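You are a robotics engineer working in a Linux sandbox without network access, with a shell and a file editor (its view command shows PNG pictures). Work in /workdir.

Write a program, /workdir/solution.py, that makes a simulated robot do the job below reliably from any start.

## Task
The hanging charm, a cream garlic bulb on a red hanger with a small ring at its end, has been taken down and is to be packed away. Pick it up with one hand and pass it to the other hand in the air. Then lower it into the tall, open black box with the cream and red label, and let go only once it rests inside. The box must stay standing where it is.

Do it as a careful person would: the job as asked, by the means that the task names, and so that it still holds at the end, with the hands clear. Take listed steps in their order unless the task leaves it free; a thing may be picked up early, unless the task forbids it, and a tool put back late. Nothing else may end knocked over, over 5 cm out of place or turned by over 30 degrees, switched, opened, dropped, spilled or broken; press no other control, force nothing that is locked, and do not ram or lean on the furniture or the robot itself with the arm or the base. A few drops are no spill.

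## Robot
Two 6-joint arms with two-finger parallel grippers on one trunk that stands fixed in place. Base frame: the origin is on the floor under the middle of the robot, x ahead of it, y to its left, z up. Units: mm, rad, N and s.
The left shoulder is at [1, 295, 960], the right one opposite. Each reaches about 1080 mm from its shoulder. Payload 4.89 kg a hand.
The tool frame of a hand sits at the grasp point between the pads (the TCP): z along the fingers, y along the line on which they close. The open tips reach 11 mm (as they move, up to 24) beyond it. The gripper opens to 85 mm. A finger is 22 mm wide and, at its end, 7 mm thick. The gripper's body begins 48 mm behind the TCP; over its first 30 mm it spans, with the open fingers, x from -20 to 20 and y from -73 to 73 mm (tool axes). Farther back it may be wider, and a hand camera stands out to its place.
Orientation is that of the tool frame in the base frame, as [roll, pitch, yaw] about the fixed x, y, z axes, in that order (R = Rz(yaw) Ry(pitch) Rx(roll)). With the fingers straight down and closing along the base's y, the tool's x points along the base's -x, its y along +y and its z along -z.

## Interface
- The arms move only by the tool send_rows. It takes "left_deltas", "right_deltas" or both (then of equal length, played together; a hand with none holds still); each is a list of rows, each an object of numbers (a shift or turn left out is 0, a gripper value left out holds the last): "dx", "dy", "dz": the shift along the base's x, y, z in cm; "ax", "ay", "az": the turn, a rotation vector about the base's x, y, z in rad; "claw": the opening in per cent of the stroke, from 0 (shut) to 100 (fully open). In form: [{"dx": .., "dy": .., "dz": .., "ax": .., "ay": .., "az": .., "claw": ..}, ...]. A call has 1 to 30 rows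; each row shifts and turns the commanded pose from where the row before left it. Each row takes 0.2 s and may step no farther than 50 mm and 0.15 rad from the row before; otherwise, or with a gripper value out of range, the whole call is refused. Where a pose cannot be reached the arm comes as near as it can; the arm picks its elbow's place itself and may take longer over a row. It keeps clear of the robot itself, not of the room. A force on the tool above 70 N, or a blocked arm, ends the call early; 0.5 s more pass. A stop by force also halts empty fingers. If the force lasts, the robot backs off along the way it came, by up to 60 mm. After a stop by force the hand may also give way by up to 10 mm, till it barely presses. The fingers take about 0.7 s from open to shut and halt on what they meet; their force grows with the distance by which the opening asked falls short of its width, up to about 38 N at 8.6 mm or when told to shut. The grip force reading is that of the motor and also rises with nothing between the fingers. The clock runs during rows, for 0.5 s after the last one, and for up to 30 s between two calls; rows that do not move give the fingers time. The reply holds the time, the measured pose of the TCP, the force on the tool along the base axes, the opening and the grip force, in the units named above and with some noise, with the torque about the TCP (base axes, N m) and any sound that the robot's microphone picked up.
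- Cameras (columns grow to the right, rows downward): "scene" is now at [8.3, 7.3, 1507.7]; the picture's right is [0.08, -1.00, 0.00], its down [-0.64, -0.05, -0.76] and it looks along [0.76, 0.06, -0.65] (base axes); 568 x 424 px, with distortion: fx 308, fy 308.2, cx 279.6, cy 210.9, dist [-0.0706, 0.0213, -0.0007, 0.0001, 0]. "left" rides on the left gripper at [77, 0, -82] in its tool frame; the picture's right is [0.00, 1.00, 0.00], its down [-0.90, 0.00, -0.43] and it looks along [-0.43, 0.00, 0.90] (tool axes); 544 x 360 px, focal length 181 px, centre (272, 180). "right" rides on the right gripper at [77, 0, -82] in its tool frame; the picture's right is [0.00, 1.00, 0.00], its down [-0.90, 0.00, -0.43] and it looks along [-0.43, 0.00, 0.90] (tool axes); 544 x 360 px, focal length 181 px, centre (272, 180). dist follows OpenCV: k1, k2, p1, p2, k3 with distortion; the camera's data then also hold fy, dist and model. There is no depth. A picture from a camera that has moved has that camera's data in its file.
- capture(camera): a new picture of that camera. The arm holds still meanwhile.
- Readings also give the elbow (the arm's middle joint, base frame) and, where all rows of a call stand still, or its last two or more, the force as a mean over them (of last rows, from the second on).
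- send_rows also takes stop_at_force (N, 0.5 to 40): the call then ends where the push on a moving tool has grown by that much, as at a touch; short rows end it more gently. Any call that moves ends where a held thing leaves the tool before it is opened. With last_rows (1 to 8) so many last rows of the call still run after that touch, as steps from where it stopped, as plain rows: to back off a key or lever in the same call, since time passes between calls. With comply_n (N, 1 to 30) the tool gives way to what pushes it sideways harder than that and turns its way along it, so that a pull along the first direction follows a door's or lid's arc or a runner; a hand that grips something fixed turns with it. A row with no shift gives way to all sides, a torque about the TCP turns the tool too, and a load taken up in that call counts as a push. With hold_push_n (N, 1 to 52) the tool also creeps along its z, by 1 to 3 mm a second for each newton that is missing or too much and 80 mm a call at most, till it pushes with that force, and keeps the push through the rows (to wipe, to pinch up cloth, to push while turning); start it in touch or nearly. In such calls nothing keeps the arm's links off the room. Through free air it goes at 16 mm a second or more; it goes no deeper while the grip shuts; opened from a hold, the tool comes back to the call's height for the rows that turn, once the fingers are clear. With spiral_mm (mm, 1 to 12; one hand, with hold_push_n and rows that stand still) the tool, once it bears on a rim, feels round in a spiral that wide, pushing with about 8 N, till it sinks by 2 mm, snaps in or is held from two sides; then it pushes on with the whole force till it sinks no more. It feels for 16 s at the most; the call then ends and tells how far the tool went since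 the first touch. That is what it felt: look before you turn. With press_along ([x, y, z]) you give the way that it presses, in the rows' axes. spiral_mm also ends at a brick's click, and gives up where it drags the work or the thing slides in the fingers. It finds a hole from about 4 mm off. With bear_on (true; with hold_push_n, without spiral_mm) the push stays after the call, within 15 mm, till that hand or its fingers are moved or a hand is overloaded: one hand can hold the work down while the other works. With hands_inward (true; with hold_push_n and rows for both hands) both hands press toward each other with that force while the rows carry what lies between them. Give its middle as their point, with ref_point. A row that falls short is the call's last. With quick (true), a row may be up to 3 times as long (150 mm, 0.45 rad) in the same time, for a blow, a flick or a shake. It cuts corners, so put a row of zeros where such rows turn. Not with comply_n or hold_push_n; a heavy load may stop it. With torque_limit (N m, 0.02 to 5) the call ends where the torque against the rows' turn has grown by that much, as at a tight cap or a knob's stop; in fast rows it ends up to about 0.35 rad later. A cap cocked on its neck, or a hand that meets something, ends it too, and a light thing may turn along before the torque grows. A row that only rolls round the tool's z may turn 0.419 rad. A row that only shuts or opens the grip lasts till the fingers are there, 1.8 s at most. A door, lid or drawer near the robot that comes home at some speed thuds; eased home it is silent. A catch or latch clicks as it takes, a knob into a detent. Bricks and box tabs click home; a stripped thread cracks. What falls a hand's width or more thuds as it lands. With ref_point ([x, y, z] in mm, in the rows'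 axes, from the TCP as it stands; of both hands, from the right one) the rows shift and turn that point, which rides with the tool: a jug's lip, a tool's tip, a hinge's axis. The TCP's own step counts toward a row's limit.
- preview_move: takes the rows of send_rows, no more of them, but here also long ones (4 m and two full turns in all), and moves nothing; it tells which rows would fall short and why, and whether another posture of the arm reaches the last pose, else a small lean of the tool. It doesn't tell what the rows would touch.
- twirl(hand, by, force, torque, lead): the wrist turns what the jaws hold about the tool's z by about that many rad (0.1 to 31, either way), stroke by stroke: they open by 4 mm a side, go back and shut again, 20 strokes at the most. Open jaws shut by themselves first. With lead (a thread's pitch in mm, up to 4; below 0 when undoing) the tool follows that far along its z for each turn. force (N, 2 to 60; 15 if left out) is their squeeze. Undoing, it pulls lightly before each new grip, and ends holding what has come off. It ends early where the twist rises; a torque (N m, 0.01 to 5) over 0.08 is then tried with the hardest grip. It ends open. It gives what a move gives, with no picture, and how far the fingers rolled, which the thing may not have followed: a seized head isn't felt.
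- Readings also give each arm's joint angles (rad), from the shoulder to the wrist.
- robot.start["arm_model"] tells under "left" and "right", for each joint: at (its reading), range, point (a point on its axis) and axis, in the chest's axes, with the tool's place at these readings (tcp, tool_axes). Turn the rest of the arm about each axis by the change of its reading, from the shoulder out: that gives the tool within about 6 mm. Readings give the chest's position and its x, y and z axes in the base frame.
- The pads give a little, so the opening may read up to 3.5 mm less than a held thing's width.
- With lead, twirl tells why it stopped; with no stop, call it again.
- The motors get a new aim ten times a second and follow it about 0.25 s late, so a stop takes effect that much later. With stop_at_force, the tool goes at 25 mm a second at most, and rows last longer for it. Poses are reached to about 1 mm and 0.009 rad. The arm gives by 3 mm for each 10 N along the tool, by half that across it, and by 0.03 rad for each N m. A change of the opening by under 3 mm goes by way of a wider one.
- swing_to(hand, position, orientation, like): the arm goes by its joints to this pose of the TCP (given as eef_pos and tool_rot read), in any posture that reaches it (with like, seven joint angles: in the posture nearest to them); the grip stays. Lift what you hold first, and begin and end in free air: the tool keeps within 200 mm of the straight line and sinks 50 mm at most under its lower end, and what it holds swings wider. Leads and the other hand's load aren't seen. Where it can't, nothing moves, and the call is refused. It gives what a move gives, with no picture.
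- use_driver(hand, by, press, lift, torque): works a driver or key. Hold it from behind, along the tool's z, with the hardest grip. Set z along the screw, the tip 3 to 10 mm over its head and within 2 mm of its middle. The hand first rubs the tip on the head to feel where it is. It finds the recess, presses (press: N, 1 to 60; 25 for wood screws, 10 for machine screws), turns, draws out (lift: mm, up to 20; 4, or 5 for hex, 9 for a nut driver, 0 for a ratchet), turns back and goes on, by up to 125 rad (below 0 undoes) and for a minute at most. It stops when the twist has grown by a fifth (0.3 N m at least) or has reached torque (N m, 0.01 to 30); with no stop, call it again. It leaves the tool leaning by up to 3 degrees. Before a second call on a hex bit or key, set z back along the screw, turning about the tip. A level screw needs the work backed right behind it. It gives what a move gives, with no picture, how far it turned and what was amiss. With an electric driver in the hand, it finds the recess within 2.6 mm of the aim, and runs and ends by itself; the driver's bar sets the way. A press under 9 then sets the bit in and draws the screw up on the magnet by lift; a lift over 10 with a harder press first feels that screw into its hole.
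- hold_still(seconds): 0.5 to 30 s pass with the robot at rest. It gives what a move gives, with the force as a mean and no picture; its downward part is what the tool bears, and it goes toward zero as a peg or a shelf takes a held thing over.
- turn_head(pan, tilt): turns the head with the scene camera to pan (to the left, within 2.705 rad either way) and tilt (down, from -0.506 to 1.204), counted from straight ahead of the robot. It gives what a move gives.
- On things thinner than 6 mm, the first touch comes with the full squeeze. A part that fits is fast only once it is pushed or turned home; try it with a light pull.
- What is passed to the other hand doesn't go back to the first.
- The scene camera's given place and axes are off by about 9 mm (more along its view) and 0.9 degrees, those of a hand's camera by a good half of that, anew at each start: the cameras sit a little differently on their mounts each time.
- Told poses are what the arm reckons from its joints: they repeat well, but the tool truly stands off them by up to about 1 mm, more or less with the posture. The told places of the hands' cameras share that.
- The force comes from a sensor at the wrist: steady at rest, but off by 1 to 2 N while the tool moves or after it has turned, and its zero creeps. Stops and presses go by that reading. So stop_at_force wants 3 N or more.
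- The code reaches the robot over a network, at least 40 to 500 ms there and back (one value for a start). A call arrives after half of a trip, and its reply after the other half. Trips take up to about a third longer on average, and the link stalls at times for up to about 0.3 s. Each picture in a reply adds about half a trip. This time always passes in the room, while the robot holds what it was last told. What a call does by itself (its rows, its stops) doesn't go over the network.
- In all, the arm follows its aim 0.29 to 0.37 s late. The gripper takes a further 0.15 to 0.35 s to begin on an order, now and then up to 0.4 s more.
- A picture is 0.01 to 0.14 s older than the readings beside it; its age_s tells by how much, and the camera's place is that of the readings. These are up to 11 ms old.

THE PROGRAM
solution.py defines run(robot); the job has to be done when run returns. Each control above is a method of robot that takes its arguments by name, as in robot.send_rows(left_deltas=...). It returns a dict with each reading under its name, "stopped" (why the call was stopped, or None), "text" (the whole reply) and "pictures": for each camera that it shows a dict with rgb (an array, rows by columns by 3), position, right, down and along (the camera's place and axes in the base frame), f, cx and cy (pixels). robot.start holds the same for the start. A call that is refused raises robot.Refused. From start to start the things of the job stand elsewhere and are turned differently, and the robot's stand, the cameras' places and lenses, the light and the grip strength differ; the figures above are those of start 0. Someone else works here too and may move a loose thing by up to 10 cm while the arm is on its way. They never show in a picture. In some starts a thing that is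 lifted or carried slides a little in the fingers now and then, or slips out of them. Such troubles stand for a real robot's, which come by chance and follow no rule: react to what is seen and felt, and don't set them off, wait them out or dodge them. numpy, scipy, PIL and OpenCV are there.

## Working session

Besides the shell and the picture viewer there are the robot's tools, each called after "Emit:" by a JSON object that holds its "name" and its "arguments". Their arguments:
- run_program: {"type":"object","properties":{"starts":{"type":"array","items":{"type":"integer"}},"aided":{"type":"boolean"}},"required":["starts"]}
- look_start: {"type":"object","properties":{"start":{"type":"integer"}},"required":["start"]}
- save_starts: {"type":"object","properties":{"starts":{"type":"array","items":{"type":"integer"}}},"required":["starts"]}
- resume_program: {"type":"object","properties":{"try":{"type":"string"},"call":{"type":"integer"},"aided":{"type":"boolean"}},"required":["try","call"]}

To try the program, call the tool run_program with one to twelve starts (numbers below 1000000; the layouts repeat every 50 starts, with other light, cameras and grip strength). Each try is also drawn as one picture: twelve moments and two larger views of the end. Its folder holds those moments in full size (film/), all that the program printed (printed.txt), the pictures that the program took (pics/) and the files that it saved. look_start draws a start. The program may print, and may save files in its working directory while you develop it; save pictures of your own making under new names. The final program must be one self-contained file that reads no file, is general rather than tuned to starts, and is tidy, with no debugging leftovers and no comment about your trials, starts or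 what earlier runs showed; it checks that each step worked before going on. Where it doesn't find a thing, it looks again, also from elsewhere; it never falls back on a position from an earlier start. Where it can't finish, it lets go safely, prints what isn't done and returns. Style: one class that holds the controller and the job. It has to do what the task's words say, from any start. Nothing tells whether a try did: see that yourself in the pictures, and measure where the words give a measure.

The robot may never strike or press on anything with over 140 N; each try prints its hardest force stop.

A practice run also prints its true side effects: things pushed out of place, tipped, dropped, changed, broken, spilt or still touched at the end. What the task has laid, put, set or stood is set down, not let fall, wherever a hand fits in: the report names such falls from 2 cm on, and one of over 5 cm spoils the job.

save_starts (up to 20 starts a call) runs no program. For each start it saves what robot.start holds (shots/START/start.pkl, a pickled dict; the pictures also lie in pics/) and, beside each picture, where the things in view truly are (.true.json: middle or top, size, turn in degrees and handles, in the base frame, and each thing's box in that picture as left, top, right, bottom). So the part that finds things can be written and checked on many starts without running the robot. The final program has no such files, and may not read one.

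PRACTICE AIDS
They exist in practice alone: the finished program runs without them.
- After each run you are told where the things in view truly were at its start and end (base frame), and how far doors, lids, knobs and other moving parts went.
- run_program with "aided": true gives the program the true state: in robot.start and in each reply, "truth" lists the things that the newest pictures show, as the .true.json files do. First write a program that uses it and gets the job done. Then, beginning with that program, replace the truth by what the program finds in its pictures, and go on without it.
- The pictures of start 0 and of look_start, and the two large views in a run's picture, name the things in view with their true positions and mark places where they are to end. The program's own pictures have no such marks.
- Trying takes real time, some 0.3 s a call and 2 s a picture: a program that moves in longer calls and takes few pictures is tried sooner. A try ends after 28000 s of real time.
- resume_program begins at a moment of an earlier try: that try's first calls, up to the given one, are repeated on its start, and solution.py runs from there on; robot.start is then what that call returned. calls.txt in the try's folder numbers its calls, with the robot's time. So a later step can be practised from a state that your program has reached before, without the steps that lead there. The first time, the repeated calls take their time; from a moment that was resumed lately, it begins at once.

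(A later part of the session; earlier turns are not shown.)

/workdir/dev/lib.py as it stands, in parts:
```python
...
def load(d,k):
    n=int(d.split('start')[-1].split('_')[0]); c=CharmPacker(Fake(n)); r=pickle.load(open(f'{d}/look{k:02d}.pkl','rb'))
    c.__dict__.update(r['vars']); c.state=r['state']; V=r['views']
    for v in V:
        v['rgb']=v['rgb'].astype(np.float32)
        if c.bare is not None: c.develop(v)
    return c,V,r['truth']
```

View /workdir/runs/016_start30/film.png

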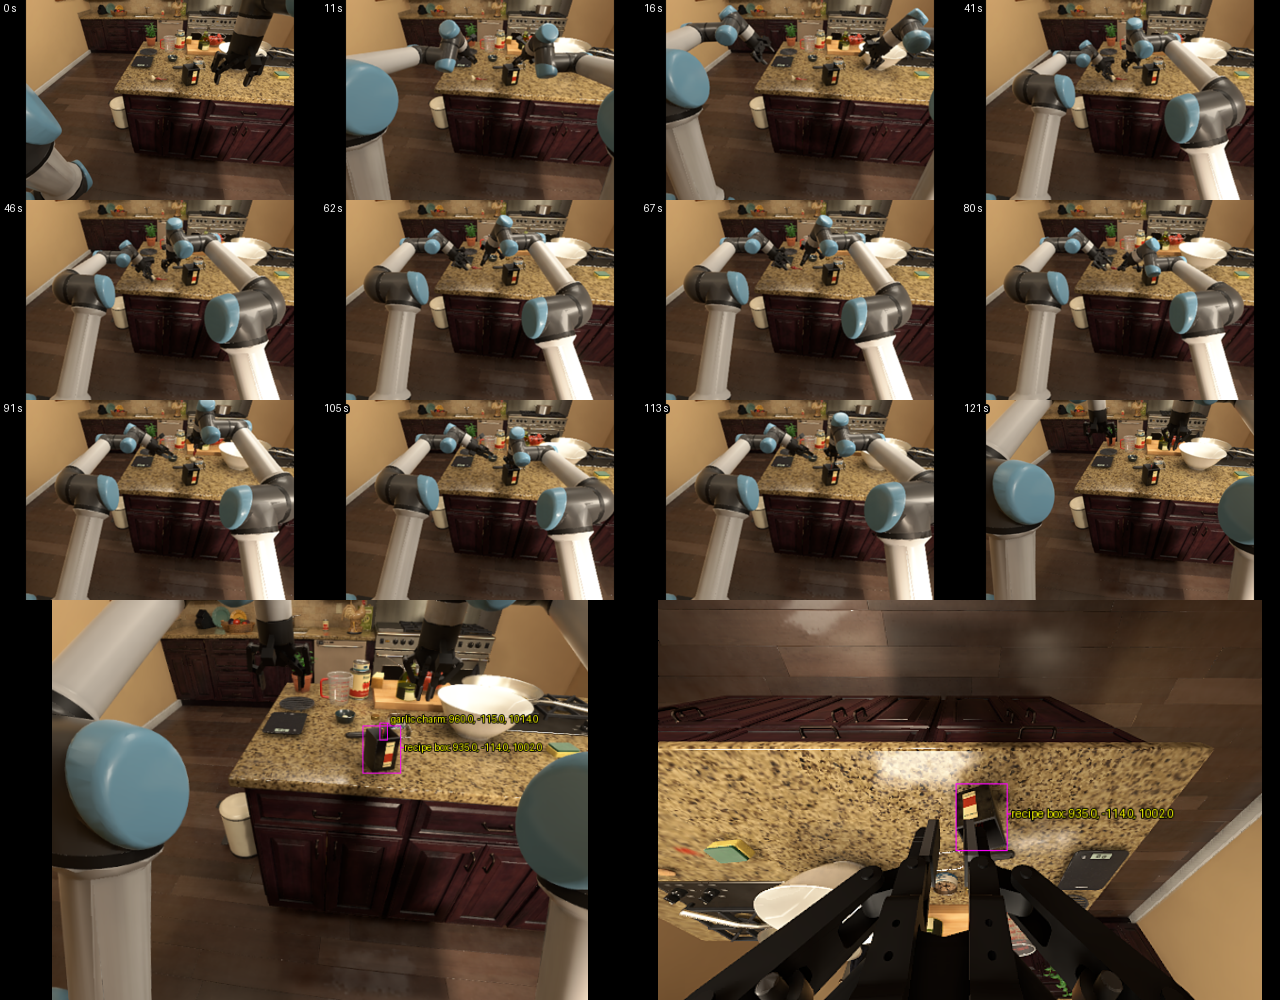

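View /workdir/runs/016_start21/film.png

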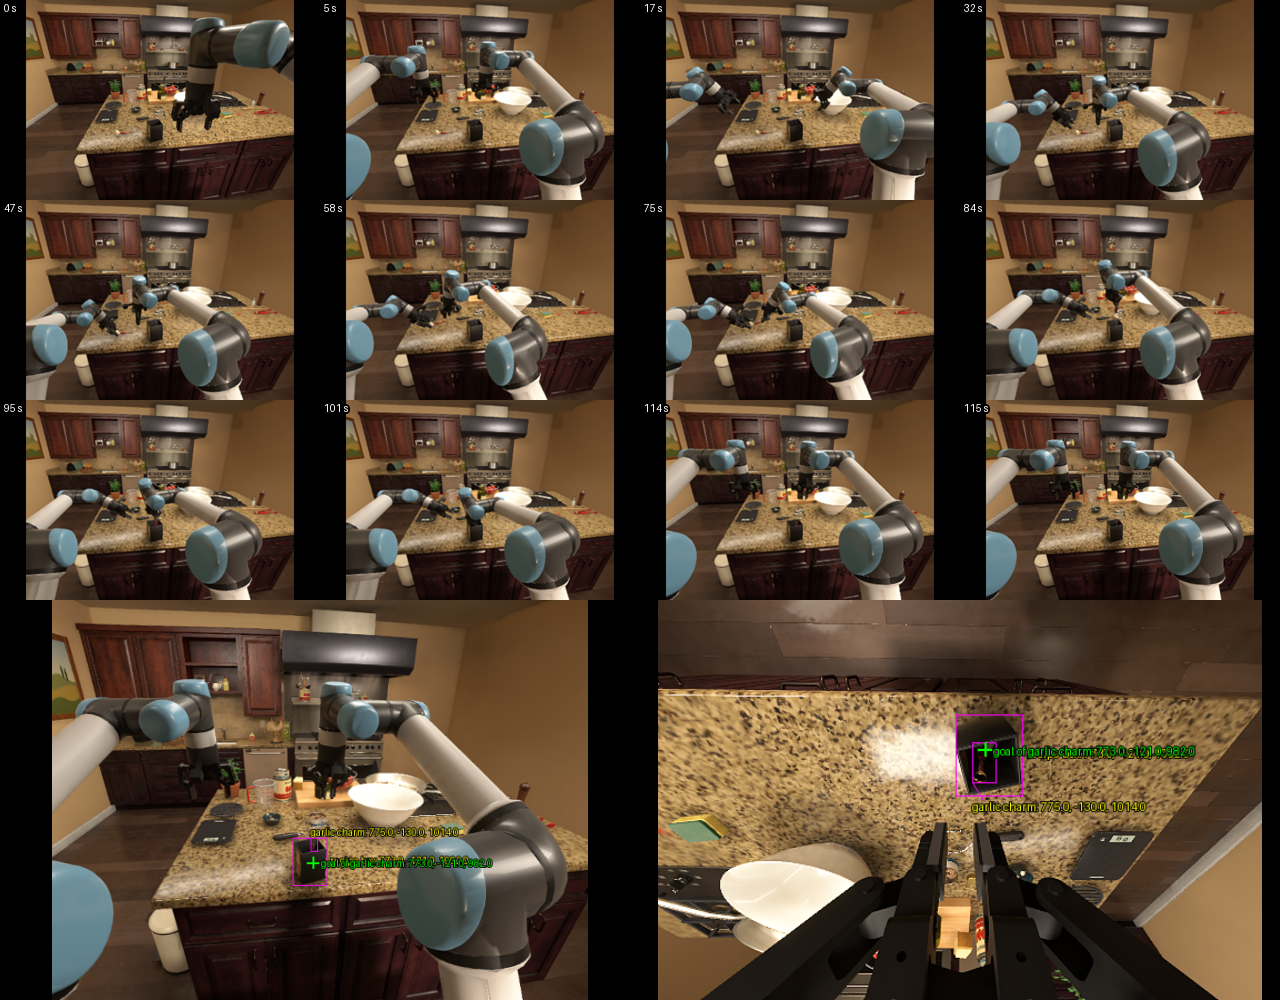

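```bash
cd /workdir/runs/016_start30; ls . film pics; cat printed.txt; cut -c1-200 calls.txt
```

```text
.:
calls.txt
film
film.png
pics
printed.txt
solution.py

film:
00_0s.png
01_11s.png
02_16s.png
03_41s.png
04_46s.png
05_62s.png
06_67s.png
07_80s.png
08_91s.png
09_105s.png
10_113s.png
11_121s.png

pics:
000_left.json
000_left.png
000_right.json
000_right.png
000_scene.json
000_scene.png
002_left.json
002_left.png
003_right.json
003_right.png
007_left.json
007_left.png
008_right.json
008_right.png
010_left.json
010_left.png
011_right.json
011_right.png
015_left.json
015_left.png
016_right.json
016_right.png
019_left.json
019_left.png
020_right.json
020_right.png
027_left.json
027_left.png
028_right.json
028_right.png
033_left.json
033_left.png
034_right.json
034_right.png
037_left.json
037_left.png
038_right.json
038_right.png
045_left.json
045_left.png
046_right.json
046_right.png
056_left.json
056_left.png
057_right.json
057_right.png
060_left.json
060_left.png
061_right.json
061_right.png
Setback: the hands are not lined up for the pass
Done: the charm was passed to the other hand and stands in the box.
1 4.5 s send_rows
2 4.8 s capture
3 5.2 s capture
4 11.1 s send_rows
5 11.3 s capture
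6 11.7 s capture
7 15.6 s send_rows
8 15.8 s capture
9 16.2 s capture
10 31.4 s send_rows
11 31.6 s capture
12 31.9 s capture
13 40.9 s send_rows
14 41.1 s capture
15 41.5 s capture
16 46.2 s send_rows
17 49.4 s send_rows
18 56.7 s send_rows
19 61.2 s send_rows
20 61.4 s capture
21 61.8 s capture
22 64.8 s send_rows
23 67.4 s send_rows
24 67.7 s capture
25 68.0 s capture
26 74.4 s send_rows
27 74.6 s capture
28 75.0 s capture
29 77.7 s send_rows
30 79.6 s send_rows
31 82.6 s send_rows
32 90.5 s send_rows
33 90.8 s capture
34 91.1 s capture
35 96.3 s send_rows
36 101.4 s send_rows
37 104.6 s send_rows
38 107.9 s send_rows
39 109.7 s send_rows
40 113.4 s send_rows
41 113.6 s capture
42 114.0 s capture
43 120.3 s send_rows
44 120.5 s capture
45 120.9 s capture
```

Emit:
{"name": "run_program", "arguments": {"starts": [32,33,34,35,36,37,38,39,40,41,42,43]}}

```text
start 32: the program ran to its end; ended at 103 s after 41 calls; force stops 0; side effects: none; picture: runs/017_start32/film.png
truly, at the start (base frame, mm): garlic charm middle [880.0, 96.0, 955.0], turned -167.0 degrees; recipe box middle [820.0, -120.0, 1002.0], turned 21.0 degrees
truly, at the end (base frame, mm): garlic charm middle [830.0, -124.0, 1014.0], turned 139.0 degrees; recipe box middle [820.0, -120.0, 1002.0], turned 21.0 degrees
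truly, parts that move: utensil drawer slides from 0 (shut) to 360 (open) mm: 0 at the start, 0 to 0 on the way, 0 at the end; kitchen scale tare button slides from 0 (shut) to 2 (open) mm: -0 at the start, -0 to -0 on the way, -0 at the end
Done: the charm was passed to the other hand and stands in the box.

start 33: the program ran to its end; ended at 106 s after 41 calls; force stops 0; side effects: none; picture: runs/017_start33/film.png
truly, at the start (base frame, mm): garlic charm middle [880.0, 146.0, 955.0], turned -167.0 degrees; recipe box middle [784.0, 28.0, 1002.0], turned -120.0 degrees
truly, at the end (base frame, mm): garlic charm middle [793.0, 28.0, 1014.0], turned 177.0 degrees; recipe box middle [784.0, 28.0, 1002.0], turned -120.0 degrees
truly, parts that move: utensil drawer slides from 0 (shut) to 360 (open) mm: 0 at the start, 0 to 0 on the way, 0 at the end; kitchen scale tare button slides from 0 (shut) to 2 (open) mm: -0 at the start, -0 to -0 on the way, -0 at the end
Done: the charm was passed to the other hand and stands in the box.

start 34: the program ran to its end; ended at 110 s after 45 calls; force stops 0; side effects: none; picture: runs/017_start34/film.png
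truly, at the start (base frame, mm): garlic charm middle [930.0, 146.0, 955.0], turned -167.0 degrees; recipe box middle [830.0, -152.0, 1002.0], turned 3.0 degrees
truly, at the end (base frame, mm): garlic charm middle [832.0, -157.0, 1014.0], turned -172.0 degrees; recipe box middle [830.0, -152.0, 1002.0], turned 3.0 degrees
truly, parts that move: kitchen scale tare button slides from 0 (shut) to 2 (open) mm: -0 at the start, -0 to -0 on the way, -0 at the end; utensil drawer slides from 0 (shut) to 360 (open) mm: 0 at the start, 0 to 0 on the way, 0 at the end
Setback: the hands are not lined up for the pass
Done: the charm was passed to the other hand and stands in the box.

start 35: the program ran to its end; ended at 118 s after 42 calls; force stops 0; side effects: none; picture: runs/017_start35/film.png
truly, at the start (base frame, mm): garlic charm middle [930.0, 96.0, 955.0], turned -167.0 degrees; recipe box middle [988.0, -166.0, 1002.0], turned -50.0 degrees
truly, at the end (base frame, mm): garlic charm middle [996.0, -153.0, 1014.0], turned -145.0 degrees; recipe box middle [988.0, -166.0, 1002.0], turned -50.0 degrees
truly, parts that move: kitchen scale tare button slides from 0 (shut) to 2 (open) mm: -0 at the start, -0 to -0 on the way, -0 at the end; utensil drawer slides from 0 (shut) to 360 (open) mm: 0 at the start, 0 to 0 on the way, 0 at the end
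Done: the charm was passed to the other hand and stands in the box.

start 36: the program ran to its end; ended at 114 s after 41 calls; force stops 0; side effects: none; picture: runs/017_start36/film.png
truly, at the start (base frame, mm): garlic charm middle [830.0, 96.0, 955.0], turned -167.0 degrees; recipe box middle [728.0, -292.0, 1002.0], turned 5.0 degrees
truly, at the end (base frame, mm): garlic charm middle [738.0, -295.0, 1014.0], turned 117.0 degrees; recipe box middle [728.0, -292.0, 1002.0], turned 5.0 degrees
truly, parts that move: utensil drawer slides from 0 (shut) to 360 (open) mm: 0 at the start, 0 to 0 on the way, 0 at the end; kitchen scale tare button slides from 0 (shut) to 2 (open) mm: -0 at the start, -0 to -0 on the way, -0 at the end; cutlery drawer slides from 0 (shut) to 360 (open) mm: 0 at the start, 0 to 0 on the way, 0 at the end
Done: the charm was passed to the other hand and stands in the box.

start 37: the program ran to its end; ended at 117 s after 41 calls; force stops 0; side effects: none; picture: runs/017_start37/film.png
truly, at the start (base frame, mm): garlic charm middle [830.0, 146.0, 955.0], turned -167.0 degrees; recipe box middle [850.0, -227.0, 1002.0], turned -64.0 degrees
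truly, at the end (base frame, mm): garlic charm middle [863.0, -231.0, 1014.0], turned 165.0 degrees; recipe box middle [850.0, -227.0, 1002.0], turned -64.0 degrees
truly, parts that move: utensil drawer slides from 0 (shut) to 360 (open) mm: 0 at the start, 0 to 0 on the way, 0 at the end; kitchen scale tare button slides from 0 (shut) to 2 (open) mm: -0 at the start, -0 to -0 on the way, -0 at the end; cutlery drawer slides from 0 (shut) to 360 (open) mm: 0 at the start, 0 to 0 on the way, 0 at the end
Done: the charm was passed to the other hand and stands in the box.

start 38: the program ran to its end; ended at 103 s after 41 calls; force stops 0; side effects: none; picture: runs/017_start38/film.png
truly, at the start (base frame, mm): garlic charm middle [880.0, 96.0, 955.0], turned -167.0 degrees; recipe box middle [789.0, 81.0, 1002.0], turned 146.0 degrees
truly, at the end (base frame, mm): garlic charm middle [802.0, 92.0, 1014.0], turned 165.0 degrees; recipe box middle [789.0, 81.0, 1002.0], turned 146.0 degrees
truly, parts that move: utensil drawer slides from 0 (shut) to 360 (open) mm: 0 at the start, 0 to 0 on the way, 0 at the end; kitchen scale tare button slides from 0 (shut) to 2 (open) mm: -0 at the start, -0 to -0 on the way, -0 at the end
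Done: the charm was passed to the other hand and stands in the box.

start 39: the program ran to its end; ended at 109 s after 42 calls; force stops 0; side effects: none; picture: runs/017_start39/film.png
truly, at the start (base frame, mm): garlic charm middle [880.0, 96.0, 955.0], turned -167.0 degrees; recipe box middle [823.0, -177.0, 1002.0], turned 51.0 degrees
truly, at the end (base frame, mm): garlic charm middle [823.0, -167.0, 1012.0], turned -47.0 degrees; recipe box middle [823.0, -177.0, 1002.0], turned 51.0 degrees
truly, parts that move: kitchen scale tare button slides from 0 (shut) to 2 (open) mm: -0 at the start, -0 to -0 on the way, -0 at the end; utensil drawer slides from 0 (shut) to 360 (open) mm: 0 at the start, 0 to 0 on the way, 0 at the end
Done: the charm was passed to the other hand and stands in the box.

start 40: the program ran to its end; ended at 108 s after 44 calls; force stops 0; side effects: none; picture: runs/017_start40/film.png
truly, at the start (base frame, mm): garlic charm middle [830.0, 96.0, 955.0], turned -167.0 degrees; recipe box middle [737.0, -89.0, 1002.0], turned 56.0 degrees
truly, at the end (base frame, mm): garlic charm middle [736.0, -99.0, 1012.0], turned 140.0 degrees; recipe box middle [737.0, -89.0, 1002.0], turned 56.0 degrees
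truly, parts that move: utensil drawer slides from 0 (shut) to 360 (open) mm: 0 at the start, 0 to 0 on the way, 0 at the end; kitchen scale tare button slides from 0 (shut) to 2 (open) mm: -0 at the start, -0 to -0 on the way, -0 at the end
Done: the charm was passed to the other hand and stands in the box.

start 41: the program ran to its end; ended at 102 s after 41 calls; force stops 0; side effects: none; picture: runs/017_start41/film.png
truly, at the start (base frame, mm): garlic charm middle [880.0, 146.0, 955.0], turned -167.0 degrees; recipe box middle [789.0, -73.0, 1002.0], turned -62.0 degrees
truly, at the end (base frame, mm): garlic charm middle [803.0, -68.0, 1014.0], turned 126.0 degrees; recipe box middle [789.0, -73.0, 1002.0], turned -62.0 degrees
truly, parts that move: utensil drawer slides from 0 (shut) to 360 (open) mm: 0 at the start, 0 to 0 on the way, 0 at the end; kitchen scale tare button slides from 0 (shut) to 2 (open) mm: -0 at the start, -0 to -0 on the way, -0 at the end
Done: the charm was passed to the other hand and stands in the box.

start 42: the program ran to its end; ended at 119 s after 41 calls; force stops 0; side effects: none; picture: runs/017_start42/film.png
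truly, at the start (base frame, mm): garlic charm middle [830.0, 96.0, 955.0], turned -167.0 degrees; recipe box middle [867.0, -135.0, 1002.0], turned -60.0 degrees
truly, at the end (base frame, mm): garlic charm middle [875.0, -135.0, 1014.0], turned -166.0 degrees; recipe box middle [867.0, -135.0, 1002.0], turned -60.0 degrees
truly, parts that move: utensil drawer slides from 0 (shut) to 360 (open) mm: 0 at the start, 0 to 0 on the way, 0 at the end; kitchen scale tare button slides from 0 (shut) to 2 (open) mm: -0 at the start, -0 to -0 on the way, -0 at the end
Done: the charm was passed to the other hand and stands in the box.

start 43: the program ran to its end; ended at 105 s after 41 calls; force stops 0; side effects: none; picture: runs/017_start43/film.png
truly, at the start (base frame, mm): garlic charm middle [880.0, 96.0, 955.0], turned -167.0 degrees; recipe box middle [845.0, -62.0, 1002.0], turned 49.0 degrees
truly, at the end (base frame, mm): garlic charm middle [854.0, -59.0, 1014.0], turned 165.0 degrees; recipe box middle [845.0, -62.0, 1002.0], turned 49.0 degrees
truly, parts that move: utensil drawer slides from 0 (shut) to 360 (open) mm: 0 at the start, 0 to 0 on the way, 0 at the end; kitchen scale tare button slides from 0 (shut) to 2 (open) mm: -0 at the start, -0 to -0 on the way, -0 at the end
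Done: the charm was passed to the other hand and stands in the box.
```

Emit:
{"name": "run_program", "arguments": {"starts": [44,45,46,47,48,49]}}

```text
start 44: the program ran to its end; ended at 103 s after 41 calls; force stops 0; side effects: none; picture: runs/018_start44/film.png
truly, at the start (base frame, mm): garlic charm middle [880.0, 96.0, 955.0], turned -167.0 degrees; recipe box middle [905.0, -145.0, 1002.0], turned 145.0 degrees
truly, at the end (base frame, mm): garlic charm middle [916.0, -133.0, 1014.0], turned 145.0 degrees; recipe box middle [905.0, -145.0, 1002.0], turned 145.0 degrees
truly, parts that move: kitchen scale tare button slides from 0 (shut) to 2 (open) mm: -0 at the start, -0 to -0 on the way, -0 at the end; utensil drawer slides from 0 (shut) to 360 (open) mm: 0 at the start, 0 to 0 on the way, 0 at the end
Done: the charm was passed to the other hand and stands in the box.

start 45: the program ran to its end; ended at 106 s after 41 calls; force stops 0; side effects: none; picture: runs/018_start45/film.png
truly, at the start (base frame, mm): garlic charm middle [880.0, 46.0, 955.0], turned -167.0 degrees; recipe box middle [815.0, -195.0, 1002.0], turned -127.0 degrees
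truly, at the end (base frame, mm): garlic charm middle [817.0, -200.0, 1014.0], turned 132.0 degrees; recipe box middle [815.0, -195.0, 1002.0], turned -127.0 degrees
truly, parts that move: kitchen scale tare button slides from 0 (shut) to 2 (open) mm: -0 at the start, -0 to -0 on the way, -0 at the end; utensil drawer slides from 0 (shut) to 360 (open) mm: 0 at the start, 0 to 0 on the way, 0 at the end
Done: the charm was passed to the other hand and stands in the box.

start 46: the program ran to its end; ended at 109 s after 41 calls; force stops 0; side effects: none; picture: runs/018_start46/film.png
truly, at the start (base frame, mm): garlic charm middle [930.0, 46.0, 955.0], turned -167.0 degrees; recipe box middle [948.0, -164.0, 1002.0], turned 126.0 degrees
truly, at the end (base frame, mm): garlic charm middle [962.0, -156.0, 1014.0], turned 153.0 degrees; recipe box middle [948.0, -164.0, 1002.0], turned 126.0 degrees
truly, parts that move: kitchen scale tare button slides from 0 (shut) to 2 (open) mm: -0 at the start, -0 to -0 on the way, -0 at the end; utensil drawer slides from 0 (shut) to 360 (open) mm: 0 at the start, 0 to 0 on the way, 0 at the end
Done: the charm was passed to the other hand and stands in the box.

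start 47: the program ran to its end; ended at 125 s after 49 calls; force stops 0; side effects: none; picture: runs/018_start47/film.png
truly, at the start (base frame, mm): garlic charm middle [880.0, 96.0, 955.0], turned -167.0 degrees; recipe box middle [978.0, -139.0, 1002.0], turned 92.0 degrees
truly, at the end (base frame, mm): recipe box middle [978.0, -139.0, 1002.0], turned 92.0 degrees
truly, parts that move: utensil drawer slides from 0 (shut) to 360 (open) mm: 0 at the start, 0 to 0 on the way, 0 at the end; kitchen scale tare button slides from 0 (shut) to 2 (open) mm: -0 at the start, -0 to -0 on the way, -0 at the end
Setback: the hands are not lined up for the pass
Done: the charm was passed to the other hand and stands in the box.

start 48: the program ran to its end; ended at 107 s after 45 calls; force stops 0; side effects: none; picture: runs/018_start48/film.png
truly, at the start (base frame, mm): garlic charm middle [880.0, 96.0, 955.0], turned -167.0 degrees; recipe box middle [860.0, -274.0, 1002.0], turned -98.0 degrees
truly, at the end (base frame, mm): garlic charm middle [866.0, -278.0, 1013.0], turned 166.0 degrees; recipe box middle [860.0, -274.0, 1002.0], turned -98.0 degrees
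truly, parts that move: utensil drawer slides from 0 (shut) to 360 (open) mm: 0 at the start, 0 to 0 on the way, 0 at the end; kitchen scale tare button slides from 0 (shut) to 2 (open) mm: -0 at the start, -0 to -0 on the way, -0 at the end; cutlery drawer slides from 0 (shut) to 360 (open) mm: 0 at the start, 0 to 0 on the way, 0 at the end
Setback: the hands are not lined up for the pass
Done: the charm was passed to the other hand and stands in the box.

start 49: the program ran to its end; ended at 109 s after 41 calls; force stops 0; side effects: none; picture: runs/018_start49/film.png
truly, at the start (base frame, mm): garlic charm middle [830.0, 96.0, 955.0], turned -167.0 degrees; recipe box middle [826.0, -305.0, 1002.0], turned 112.0 degrees
truly, at the end (base frame, mm): garlic charm middle [837.0, -304.0, 1014.0], turned 162.0 degrees; recipe box middle [826.0, -305.0, 1002.0], turned 112.0 degrees
truly, parts that move: utensil drawer slides from 0 (shut) to 360 (open) mm: 0 at the start, 0 to 0 on the way, 0 at the end; kitchen scale tare button slides from 0 (shut) to 2 (open) mm: -0 at the start, -0 to -0 on the way, -0 at the end; cutlery drawer slides from 0 (shut) to 360 (open) mm: 0 at the start, 0 to 0 on the way, 0 at the end
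Done: the charm was passed to the other hand and stands in the box.
```

View /workdir/runs/017_start38/film.png

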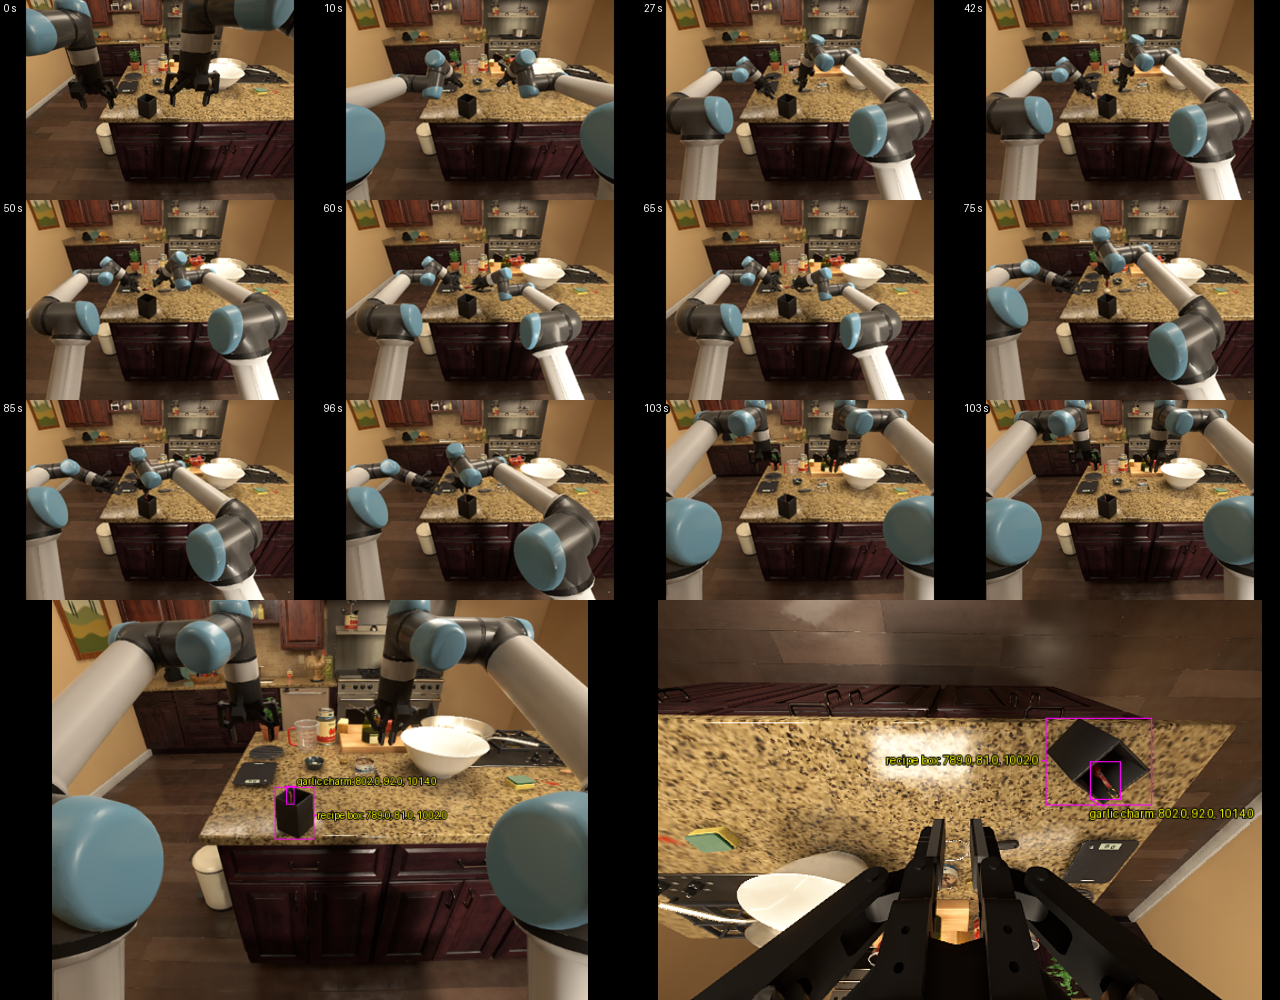

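View /workdir/runs/018_start47/film.png

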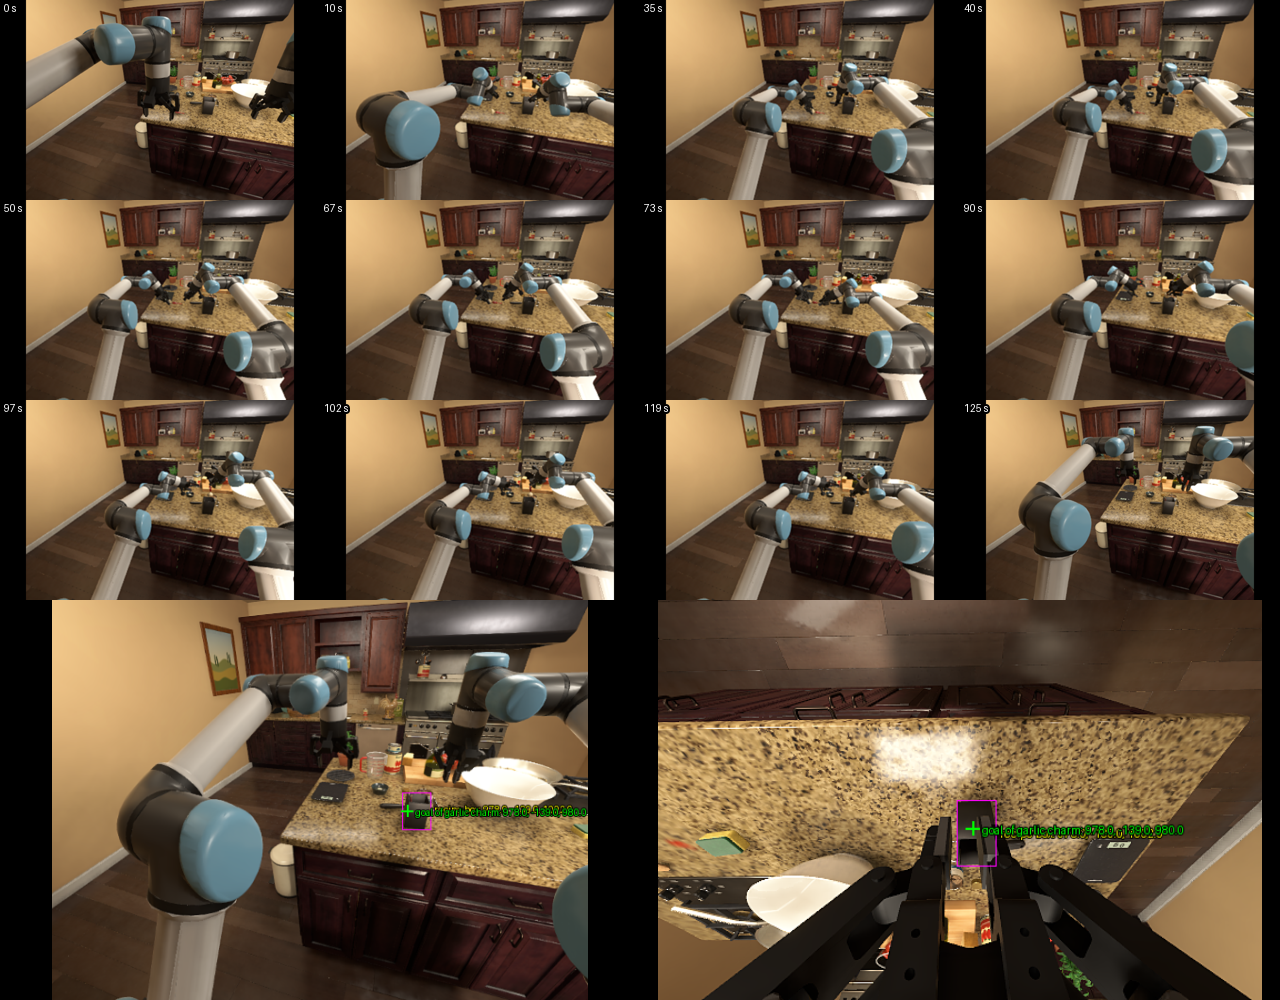

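```bash
cd /workdir/runs/018_start47; ls pics | grep png | tr '\n' ' '; echo; cat calls.txt | tail -20; python3 - <<'E'
import json,glob,cv2,numpy as np
fs=sorted(glob.glob('pics/*.png'))[-6:]
tiles=[]
for f in fs:
    im=cv2.imread(f); j=json.load(open(f[:-4]+'.json'))
    p=np.array([978,-139,1040.])-np.array(j['position'])
    l=[p@np.array(j[k]) for k in('right','down','along')]
    u=j['cx']+j['f']*l[0]/l[2]; v=j['cy']+j['f']*l[1]/l[2]
    r=int(j['f']*120/l[2])
    c=cv2.getRectSubPix(im,(2*r,2*r),(u,v))
    c=cv2.resize(c,(420,420),interpolation=cv2.INTER_CUBIC)
    c=(255*(c/255.)**0.7).astype(np.uint8)
    cv2.putText(c,f,(5,20),0,0.6,(0,255,0),2)
    tiles.append(c)
cv2.imwrite('/workdir/dev/end47.png',np.vstack([np.hstack(tiles[0::2]),np.hstack(tiles[1::2])]))
E
```

```text
000_left.png 000_right.png 000_scene.png 002_left.png 003_right.png 006_left.png 007_right.png 009_left.png 010_right.png 013_left.png 014_right.png 017_left.png 018_right.png 025_left.png 026_right.png 029_left.png 030_right.png 034_left.png 035_right.png 038_left.png 039_right.png 048_left.png 049_right.png 059_left.png 060_right.png 062_left.png 063_right.png 
30 73.5 s capture
31 73.6 s capture
32 76.3 s send_rows
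33 78.0 s send_rows
34 81.0 s send_rows
35 90.5 s send_rows
36 96.6 s send_rows
37 96.7 s capture
38 96.8 s capture
39 102.2 s send_rows
40 107.3 s send_rows
41 110.5 s send_rows
42 113.6 s send_rows
43 115.4 s send_rows
44 118.9 s send_rows
45 119.0 s capture
46 119.1 s capture
47 125.0 s send_rows
48 125.0 s capture
49 125.2 s capture
```

View /workdir/dev/end47.png

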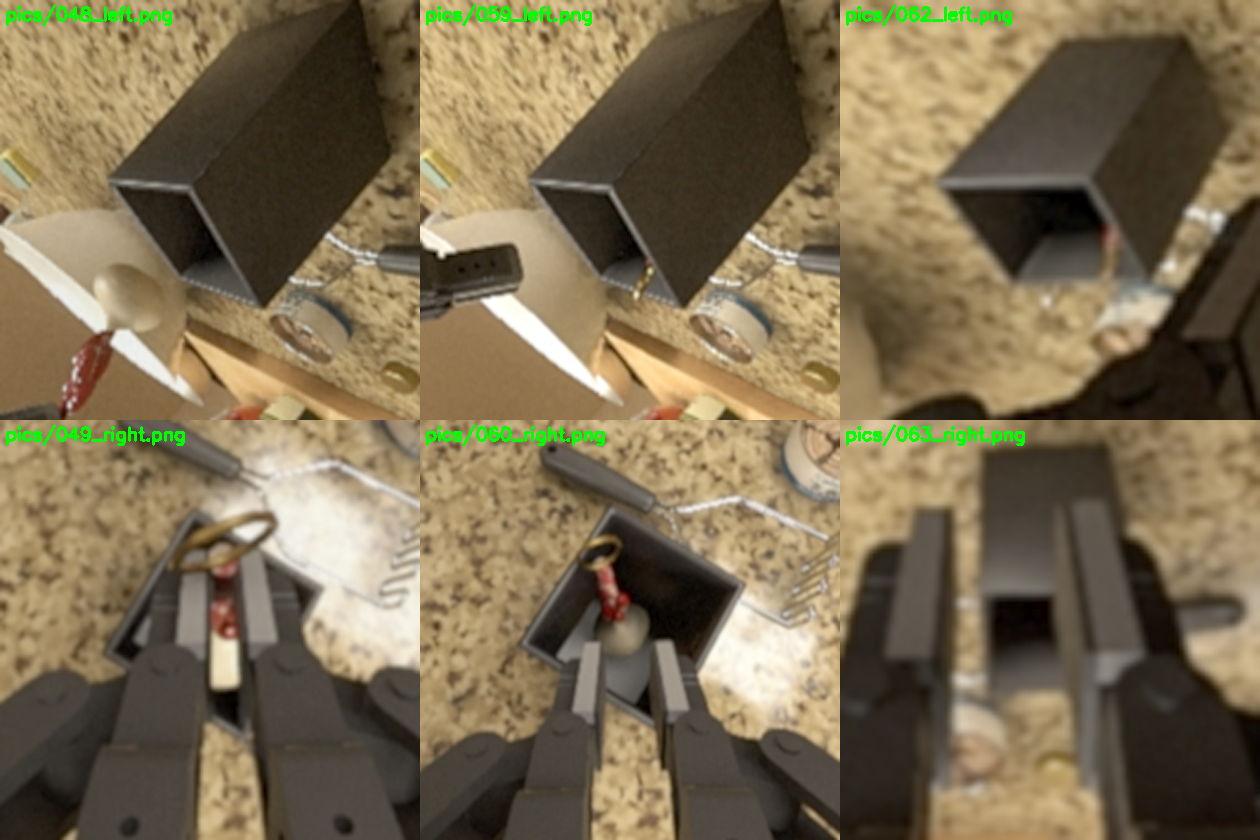

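```bash
cd /workdir/runs; python3 - <<'E'
import json,glob,cv2,numpy as np
rows=[]
for d in ('016_start30','017_start34','018_start47','018_start48'):
    fs=sorted(glob.glob(d+'/pics/*_left.png'))[5:9]
    t=[]
    for f in fs:
        c=cv2.resize(cv2.imread(f)[60:300,172:372],(300,360),interpolation=cv2.INTER_CUBIC)
        cv2.putText(c,d[4:]+' '+f[-12:-4],(5,20),0,0.55,(0,255,0),2)
        t.append(c)
    rows.append(np.hstack(t))
cv2.imwrite('/workdir/dev/pass4.png',np.vstack(rows))
E
ls /workdir/runs | sed 's/.*start//' | sort -n | uniq | tr '\n' ' '
```

```text
0 1 2 3 4 5 6 7 8 9 10 11 12 13 14 15 16 17 18 19 20 21 22 23 24 25 26 27 28 29 30 31 32 33 34 35 36 37 38 39 40 41 42 43 44 45 46 47 48 49 54 55 57 58 61 107 119 150 151 153 155 156 158 159 162 164 165 167 168 200 201 202 203 204 205 206 207 209 210 211 212 250 251 252 254 255 256 257 260 261 262 264 310 366 400 403 404 407 408 409 413 414 417 418 463 1002 20513 90005 123411 777004 
```

View /workdir/dev/pass4.png

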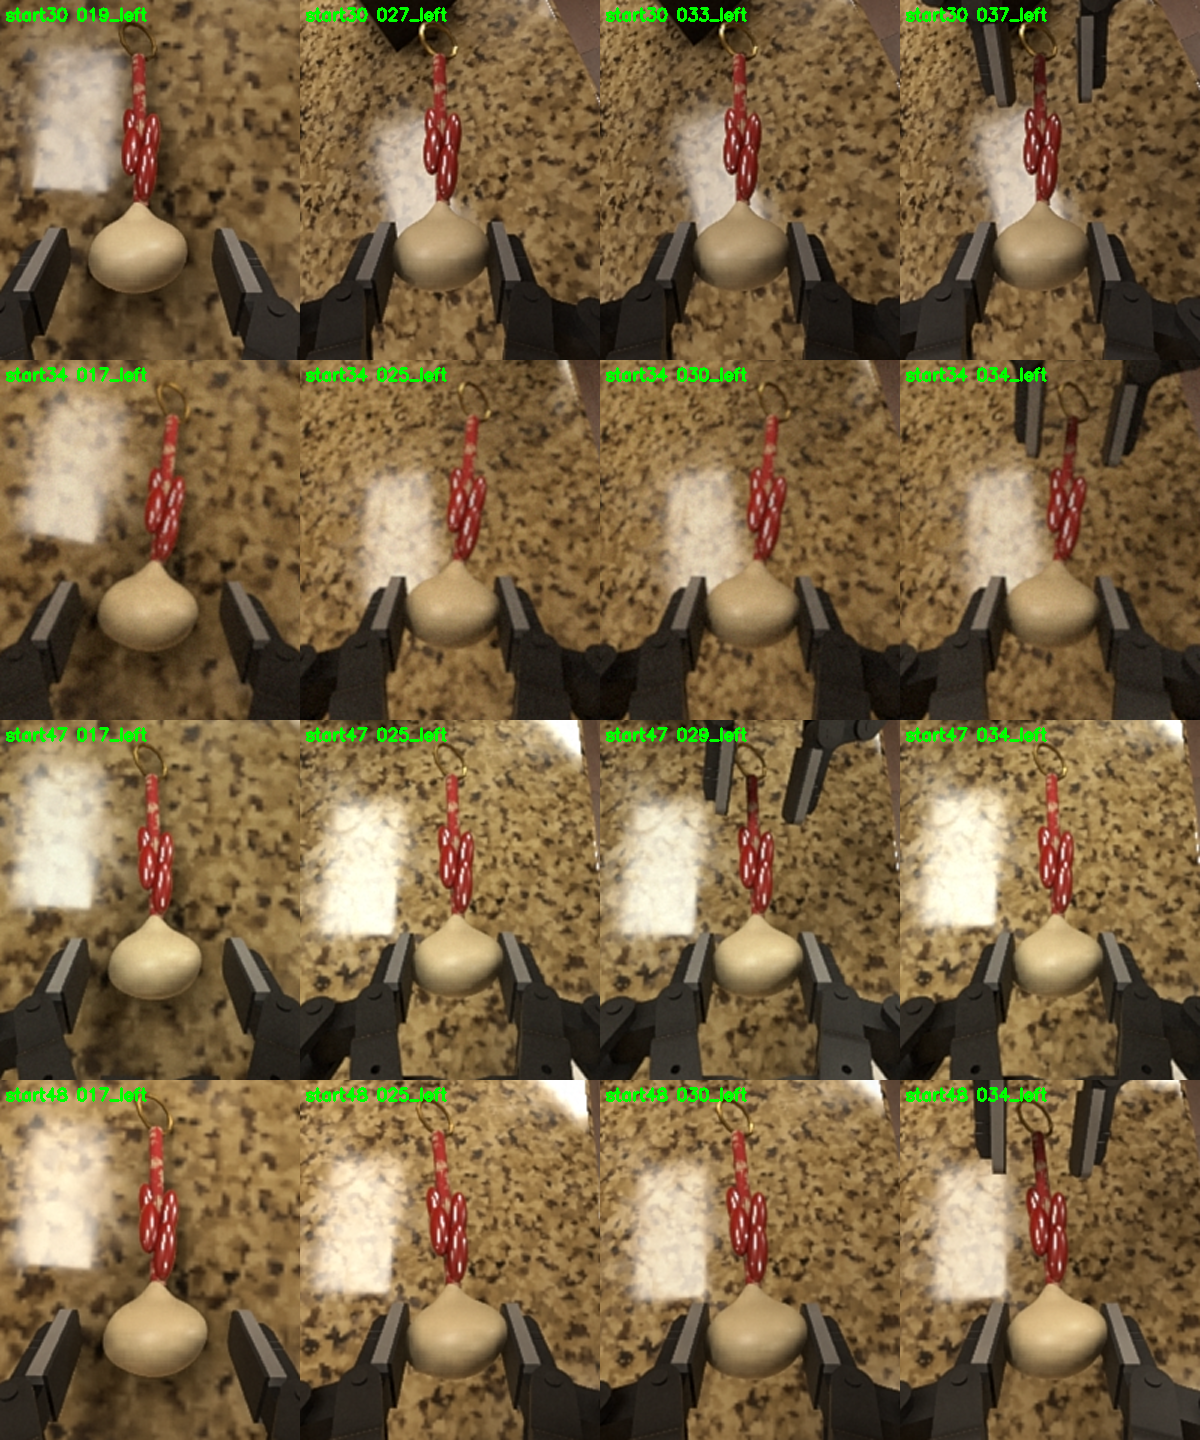

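Emit:
{"name": "run_program", "arguments": {"starts": [638250,41701,905552,273903,582104,719355,160806,844457,397008,56659]}}

```text
start 638250: the program ran to its end; ended at 132 s after 42 calls; force stops 0; side effects: none; picture: runs/019_start638250/film.png
truly, at the start (base frame, mm): garlic charm middle [880.0, 96.0, 955.0], turned -167.0 degrees; recipe box middle [858.0, -59.0, 1002.0], turned 17.0 degrees
truly, at the end (base frame, mm): garlic charm middle [855.0, -43.0, 1014.0], turned -162.0 degrees; recipe box middle [858.0, -59.0, 1002.0], turned 17.0 degrees
truly, parts that move: kitchen scale tare button slides from 0 (shut) to 2 (open) mm: -0 at the start, -0 to -0 on the way, -0 at the end; utensil drawer slides from 0 (shut) to 360 (open) mm: 0 at the start, 0 to 0 on the way, 0 at the end
Done: the charm was passed to the other hand and stands in the box.

start 41701: the program ran to its end; ended at 105 s after 41 calls; force stops 0; side effects: none; picture: runs/019_start41701/film.png
truly, at the start (base frame, mm): garlic charm middle [880.0, 96.0, 955.0], turned -167.0 degrees; recipe box middle [815.0, -233.0, 1002.0], turned -30.0 degrees
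truly, at the end (base frame, mm): garlic charm middle [808.0, -236.0, 1014.0], turned 120.0 degrees; recipe box middle [815.0, -233.0, 1002.0], turned -30.0 degrees
truly, parts that move: utensil drawer slides from 0 (shut) to 360 (open) mm: 0 at the start, 0 to 0 on the way, 0 at the end; kitchen scale tare button slides from 0 (shut) to 2 (open) mm: -0 at the start, -0 to -0 on the way, -0 at the end; cutlery drawer slides from 0 (shut) to 360 (open) mm: 0 at the start, 0 to 0 on the way, 0 at the end
Done: the charm was passed to the other hand and stands in the box.

start 905552: the program ran to its end; ended at 110 s after 44 calls; force stops 0; side effects: none; picture: runs/019_start905552/film.png
truly, at the start (base frame, mm): garlic charm middle [830.0, 96.0, 955.0], turned -167.0 degrees; recipe box middle [842.0, -81.0, 1002.0], turned 97.0 degrees
truly, at the end (base frame, mm): garlic charm middle [847.0, -90.0, 1012.0], turned -172.0 degrees; recipe box middle [842.0, -81.0, 1002.0], turned 97.0 degrees
truly, parts that move: utensil drawer slides from 0 (shut) to 360 (open) mm: 0 at the start, 0 to 0 on the way, 0 at the end; kitchen scale tare button slides from 0 (shut) to 2 (open) mm: -0 at the start, -0 to -0 on the way, -0 at the end
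Done: the charm was passed to the other hand and stands in the box.

start 273903: the program ran to its end; ended at 109 s after 41 calls; force stops 0; side effects: none; picture: runs/019_start273903/film.png
truly, at the start (base frame, mm): garlic charm middle [880.0, 96.0, 955.0], turned -167.0 degrees; recipe box middle [833.0, -68.0, 1002.0], turned -151.0 degrees
truly, at the end (base frame, mm): garlic charm middle [844.0, -67.0, 1014.0], turned 138.0 degrees; recipe box middle [833.0, -68.0, 1002.0], turned -151.0 degrees
truly, parts that move: kitchen scale tare button slides from 0 (shut) to 2 (open) mm: -0 at the start, -0 to -0 on the way, -0 at the end; utensil drawer slides from 0 (shut) to 360 (open) mm: 0 at the start, 0 to 0 on the way, 0 at the end
Done: the charm was passed to the other hand and stands in the box.

start 582104: the program ran to its end; ended at 117 s after 45 calls; force stops 0; side effects: none; picture: runs/019_start582104/film.png
truly, at the start (base frame, mm): garlic charm middle [880.0, 146.0, 955.0], turned -167.0 degrees; recipe box middle [879.0, 2.0, 1002.0], turned 64.0 degrees
truly, at the end (base frame, mm): garlic charm middle [888.0, 3.0, 1014.0], turned -158.0 degrees; recipe box middle [879.0, 2.0, 1002.0], turned 64.0 degrees
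truly, parts that move: utensil drawer slides from 0 (shut) to 360 (open) mm: 0 at the start, 0 to 0 on the way, 0 at the end; kitchen scale tare button slides from 0 (shut) to 2 (open) mm: -0 at the start, -0 to -0 on the way, -0 at the end
Done: the charm was passed to the other hand and stands in the box.

start 719355: the program ran to its end; ended at 105 s after 41 calls; force stops 0; side effects: none; picture: runs/019_start719355/film.png
truly, at the start (base frame, mm): garlic charm middle [880.0, 46.0, 955.0], turned -167.0 degrees; recipe box middle [907.0, -120.0, 1002.0], turned -2.0 degrees
truly, at the end (base frame, mm): garlic charm middle [920.0, -120.0, 1014.0], turned 137.0 degrees; recipe box middle [907.0, -120.0, 1002.0], turned -2.0 degrees
truly, parts that move: kitchen scale tare button slides from 0 (shut) to 2 (open) mm: -0 at the start, -0 to -0 on the way, -0 at the end; utensil drawer slides from 0 (shut) to 360 (open) mm: 0 at the start, 0 to 0 on the way, 0 at the end
Done: the charm was passed to the other hand and stands in the box.

start 160806: the program ran to its end; ended at 106 s after 41 calls; force stops 0; side effects: none; picture: runs/019_start160806/film.png
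truly, at the start (base frame, mm): garlic charm middle [880.0, 96.0, 955.0], turned -167.0 degrees; recipe box middle [913.0, -273.0, 1002.0], turned 132.0 degrees
truly, at the end (base frame, mm): garlic charm middle [925.0, -268.0, 1014.0], turned -176.0 degrees; recipe box middle [913.0, -273.0, 1002.0], turned 132.0 degrees
truly, parts that move: utensil drawer slides from 0 (shut) to 360 (open) mm: 0 at the start, 0 to 0 on the way, 0 at the end; kitchen scale tare button slides from 0 (shut) to 2 (open) mm: -0 at the start, -0 to -0 on the way, -0 at the end; cutlery drawer slides from 0 (shut) to 360 (open) mm: 0 at the start, 0 to 0 on the way, 0 at the end
Done: the charm was passed to the other hand and stands in the box.

start 844457: the program ran to its end; ended at 108 s after 44 calls; force stops 0; side effects: none; picture: runs/019_start844457/film.png
truly, at the start (base frame, mm): garlic charm middle [880.0, 46.0, 955.0], turned -167.0 degrees; recipe box middle [805.0, -362.0, 1002.0], turned -113.0 degrees
truly, at the end (base frame, mm): garlic charm middle [806.0, -372.0, 1013.0], turned 153.0 degrees; recipe box middle [805.0, -362.0, 1002.0], turned -113.0 degrees
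truly, parts that move: kitchen scale tare button slides from 0 (shut) to 2 (open) mm: -0 at the start, -0 to -0 on the way, -0 at the end; utensil drawer slides from 0 (shut) to 360 (open) mm: 0 at the start, 0 to 0 on the way, 0 at the end; cutlery drawer slides from 0 (shut) to 360 (open) mm: 0 at the start, 0 to 0 on the way, 0 at the end
Done: the charm was passed to the other hand and stands in the box.

start 397008: the program ran to its end; ended at 110 s after 44 calls; force stops 0; side effects: none; picture: runs/019_start397008/film.png
truly, at the start (base frame, mm): garlic charm middle [930.0, 146.0, 955.0], turned -167.0 degrees; recipe box middle [840.0, -82.0, 1002.0], turned 165.0 degrees
truly, at the end (base frame, mm): garlic charm middle [847.0, -93.0, 1014.0], turned 126.0 degrees; recipe box middle [840.0, -82.0, 1002.0], turned 165.0 degrees
truly, parts that move: kitchen scale tare button slides from 0 (shut) to 2 (open) mm: -0 at the start, -0 to -0 on the way, -0 at the end; utensil drawer slides from 0 (shut) to 360 (open) mm: 0 at the start, 0 to 0 on the way, 0 at the end
Done: the charm was passed to the other hand and stands in the box.

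start 56659: the program ran to its end; ended at 117 s after 45 calls; force stops 0; side effects: none; picture: runs/019_start56659/film.png
truly, at the start (base frame, mm): garlic charm middle [880.0, 146.0, 955.0], turned -167.0 degrees; recipe box middle [783.0, -89.0, 1002.0], turned -78.0 degrees
truly, at the end (base frame, mm): garlic charm middle [788.0, -97.0, 1012.0], turned -168.0 degrees; recipe box middle [783.0, -89.0, 1002.0], turned -78.0 degrees
truly, parts that move: utensil drawer slides from 0 (shut) to 360 (open) mm: 0 at the start, 0 to 0 on the way, 0 at the end; kitchen scale tare button slides from 0 (shut) to 2 (open) mm: -0 at the start, -0 to -0 on the way, -0 at the end
Setback: the hands are not lined up for the pass
Done: the charm was passed to the other hand and stands in the box.
```

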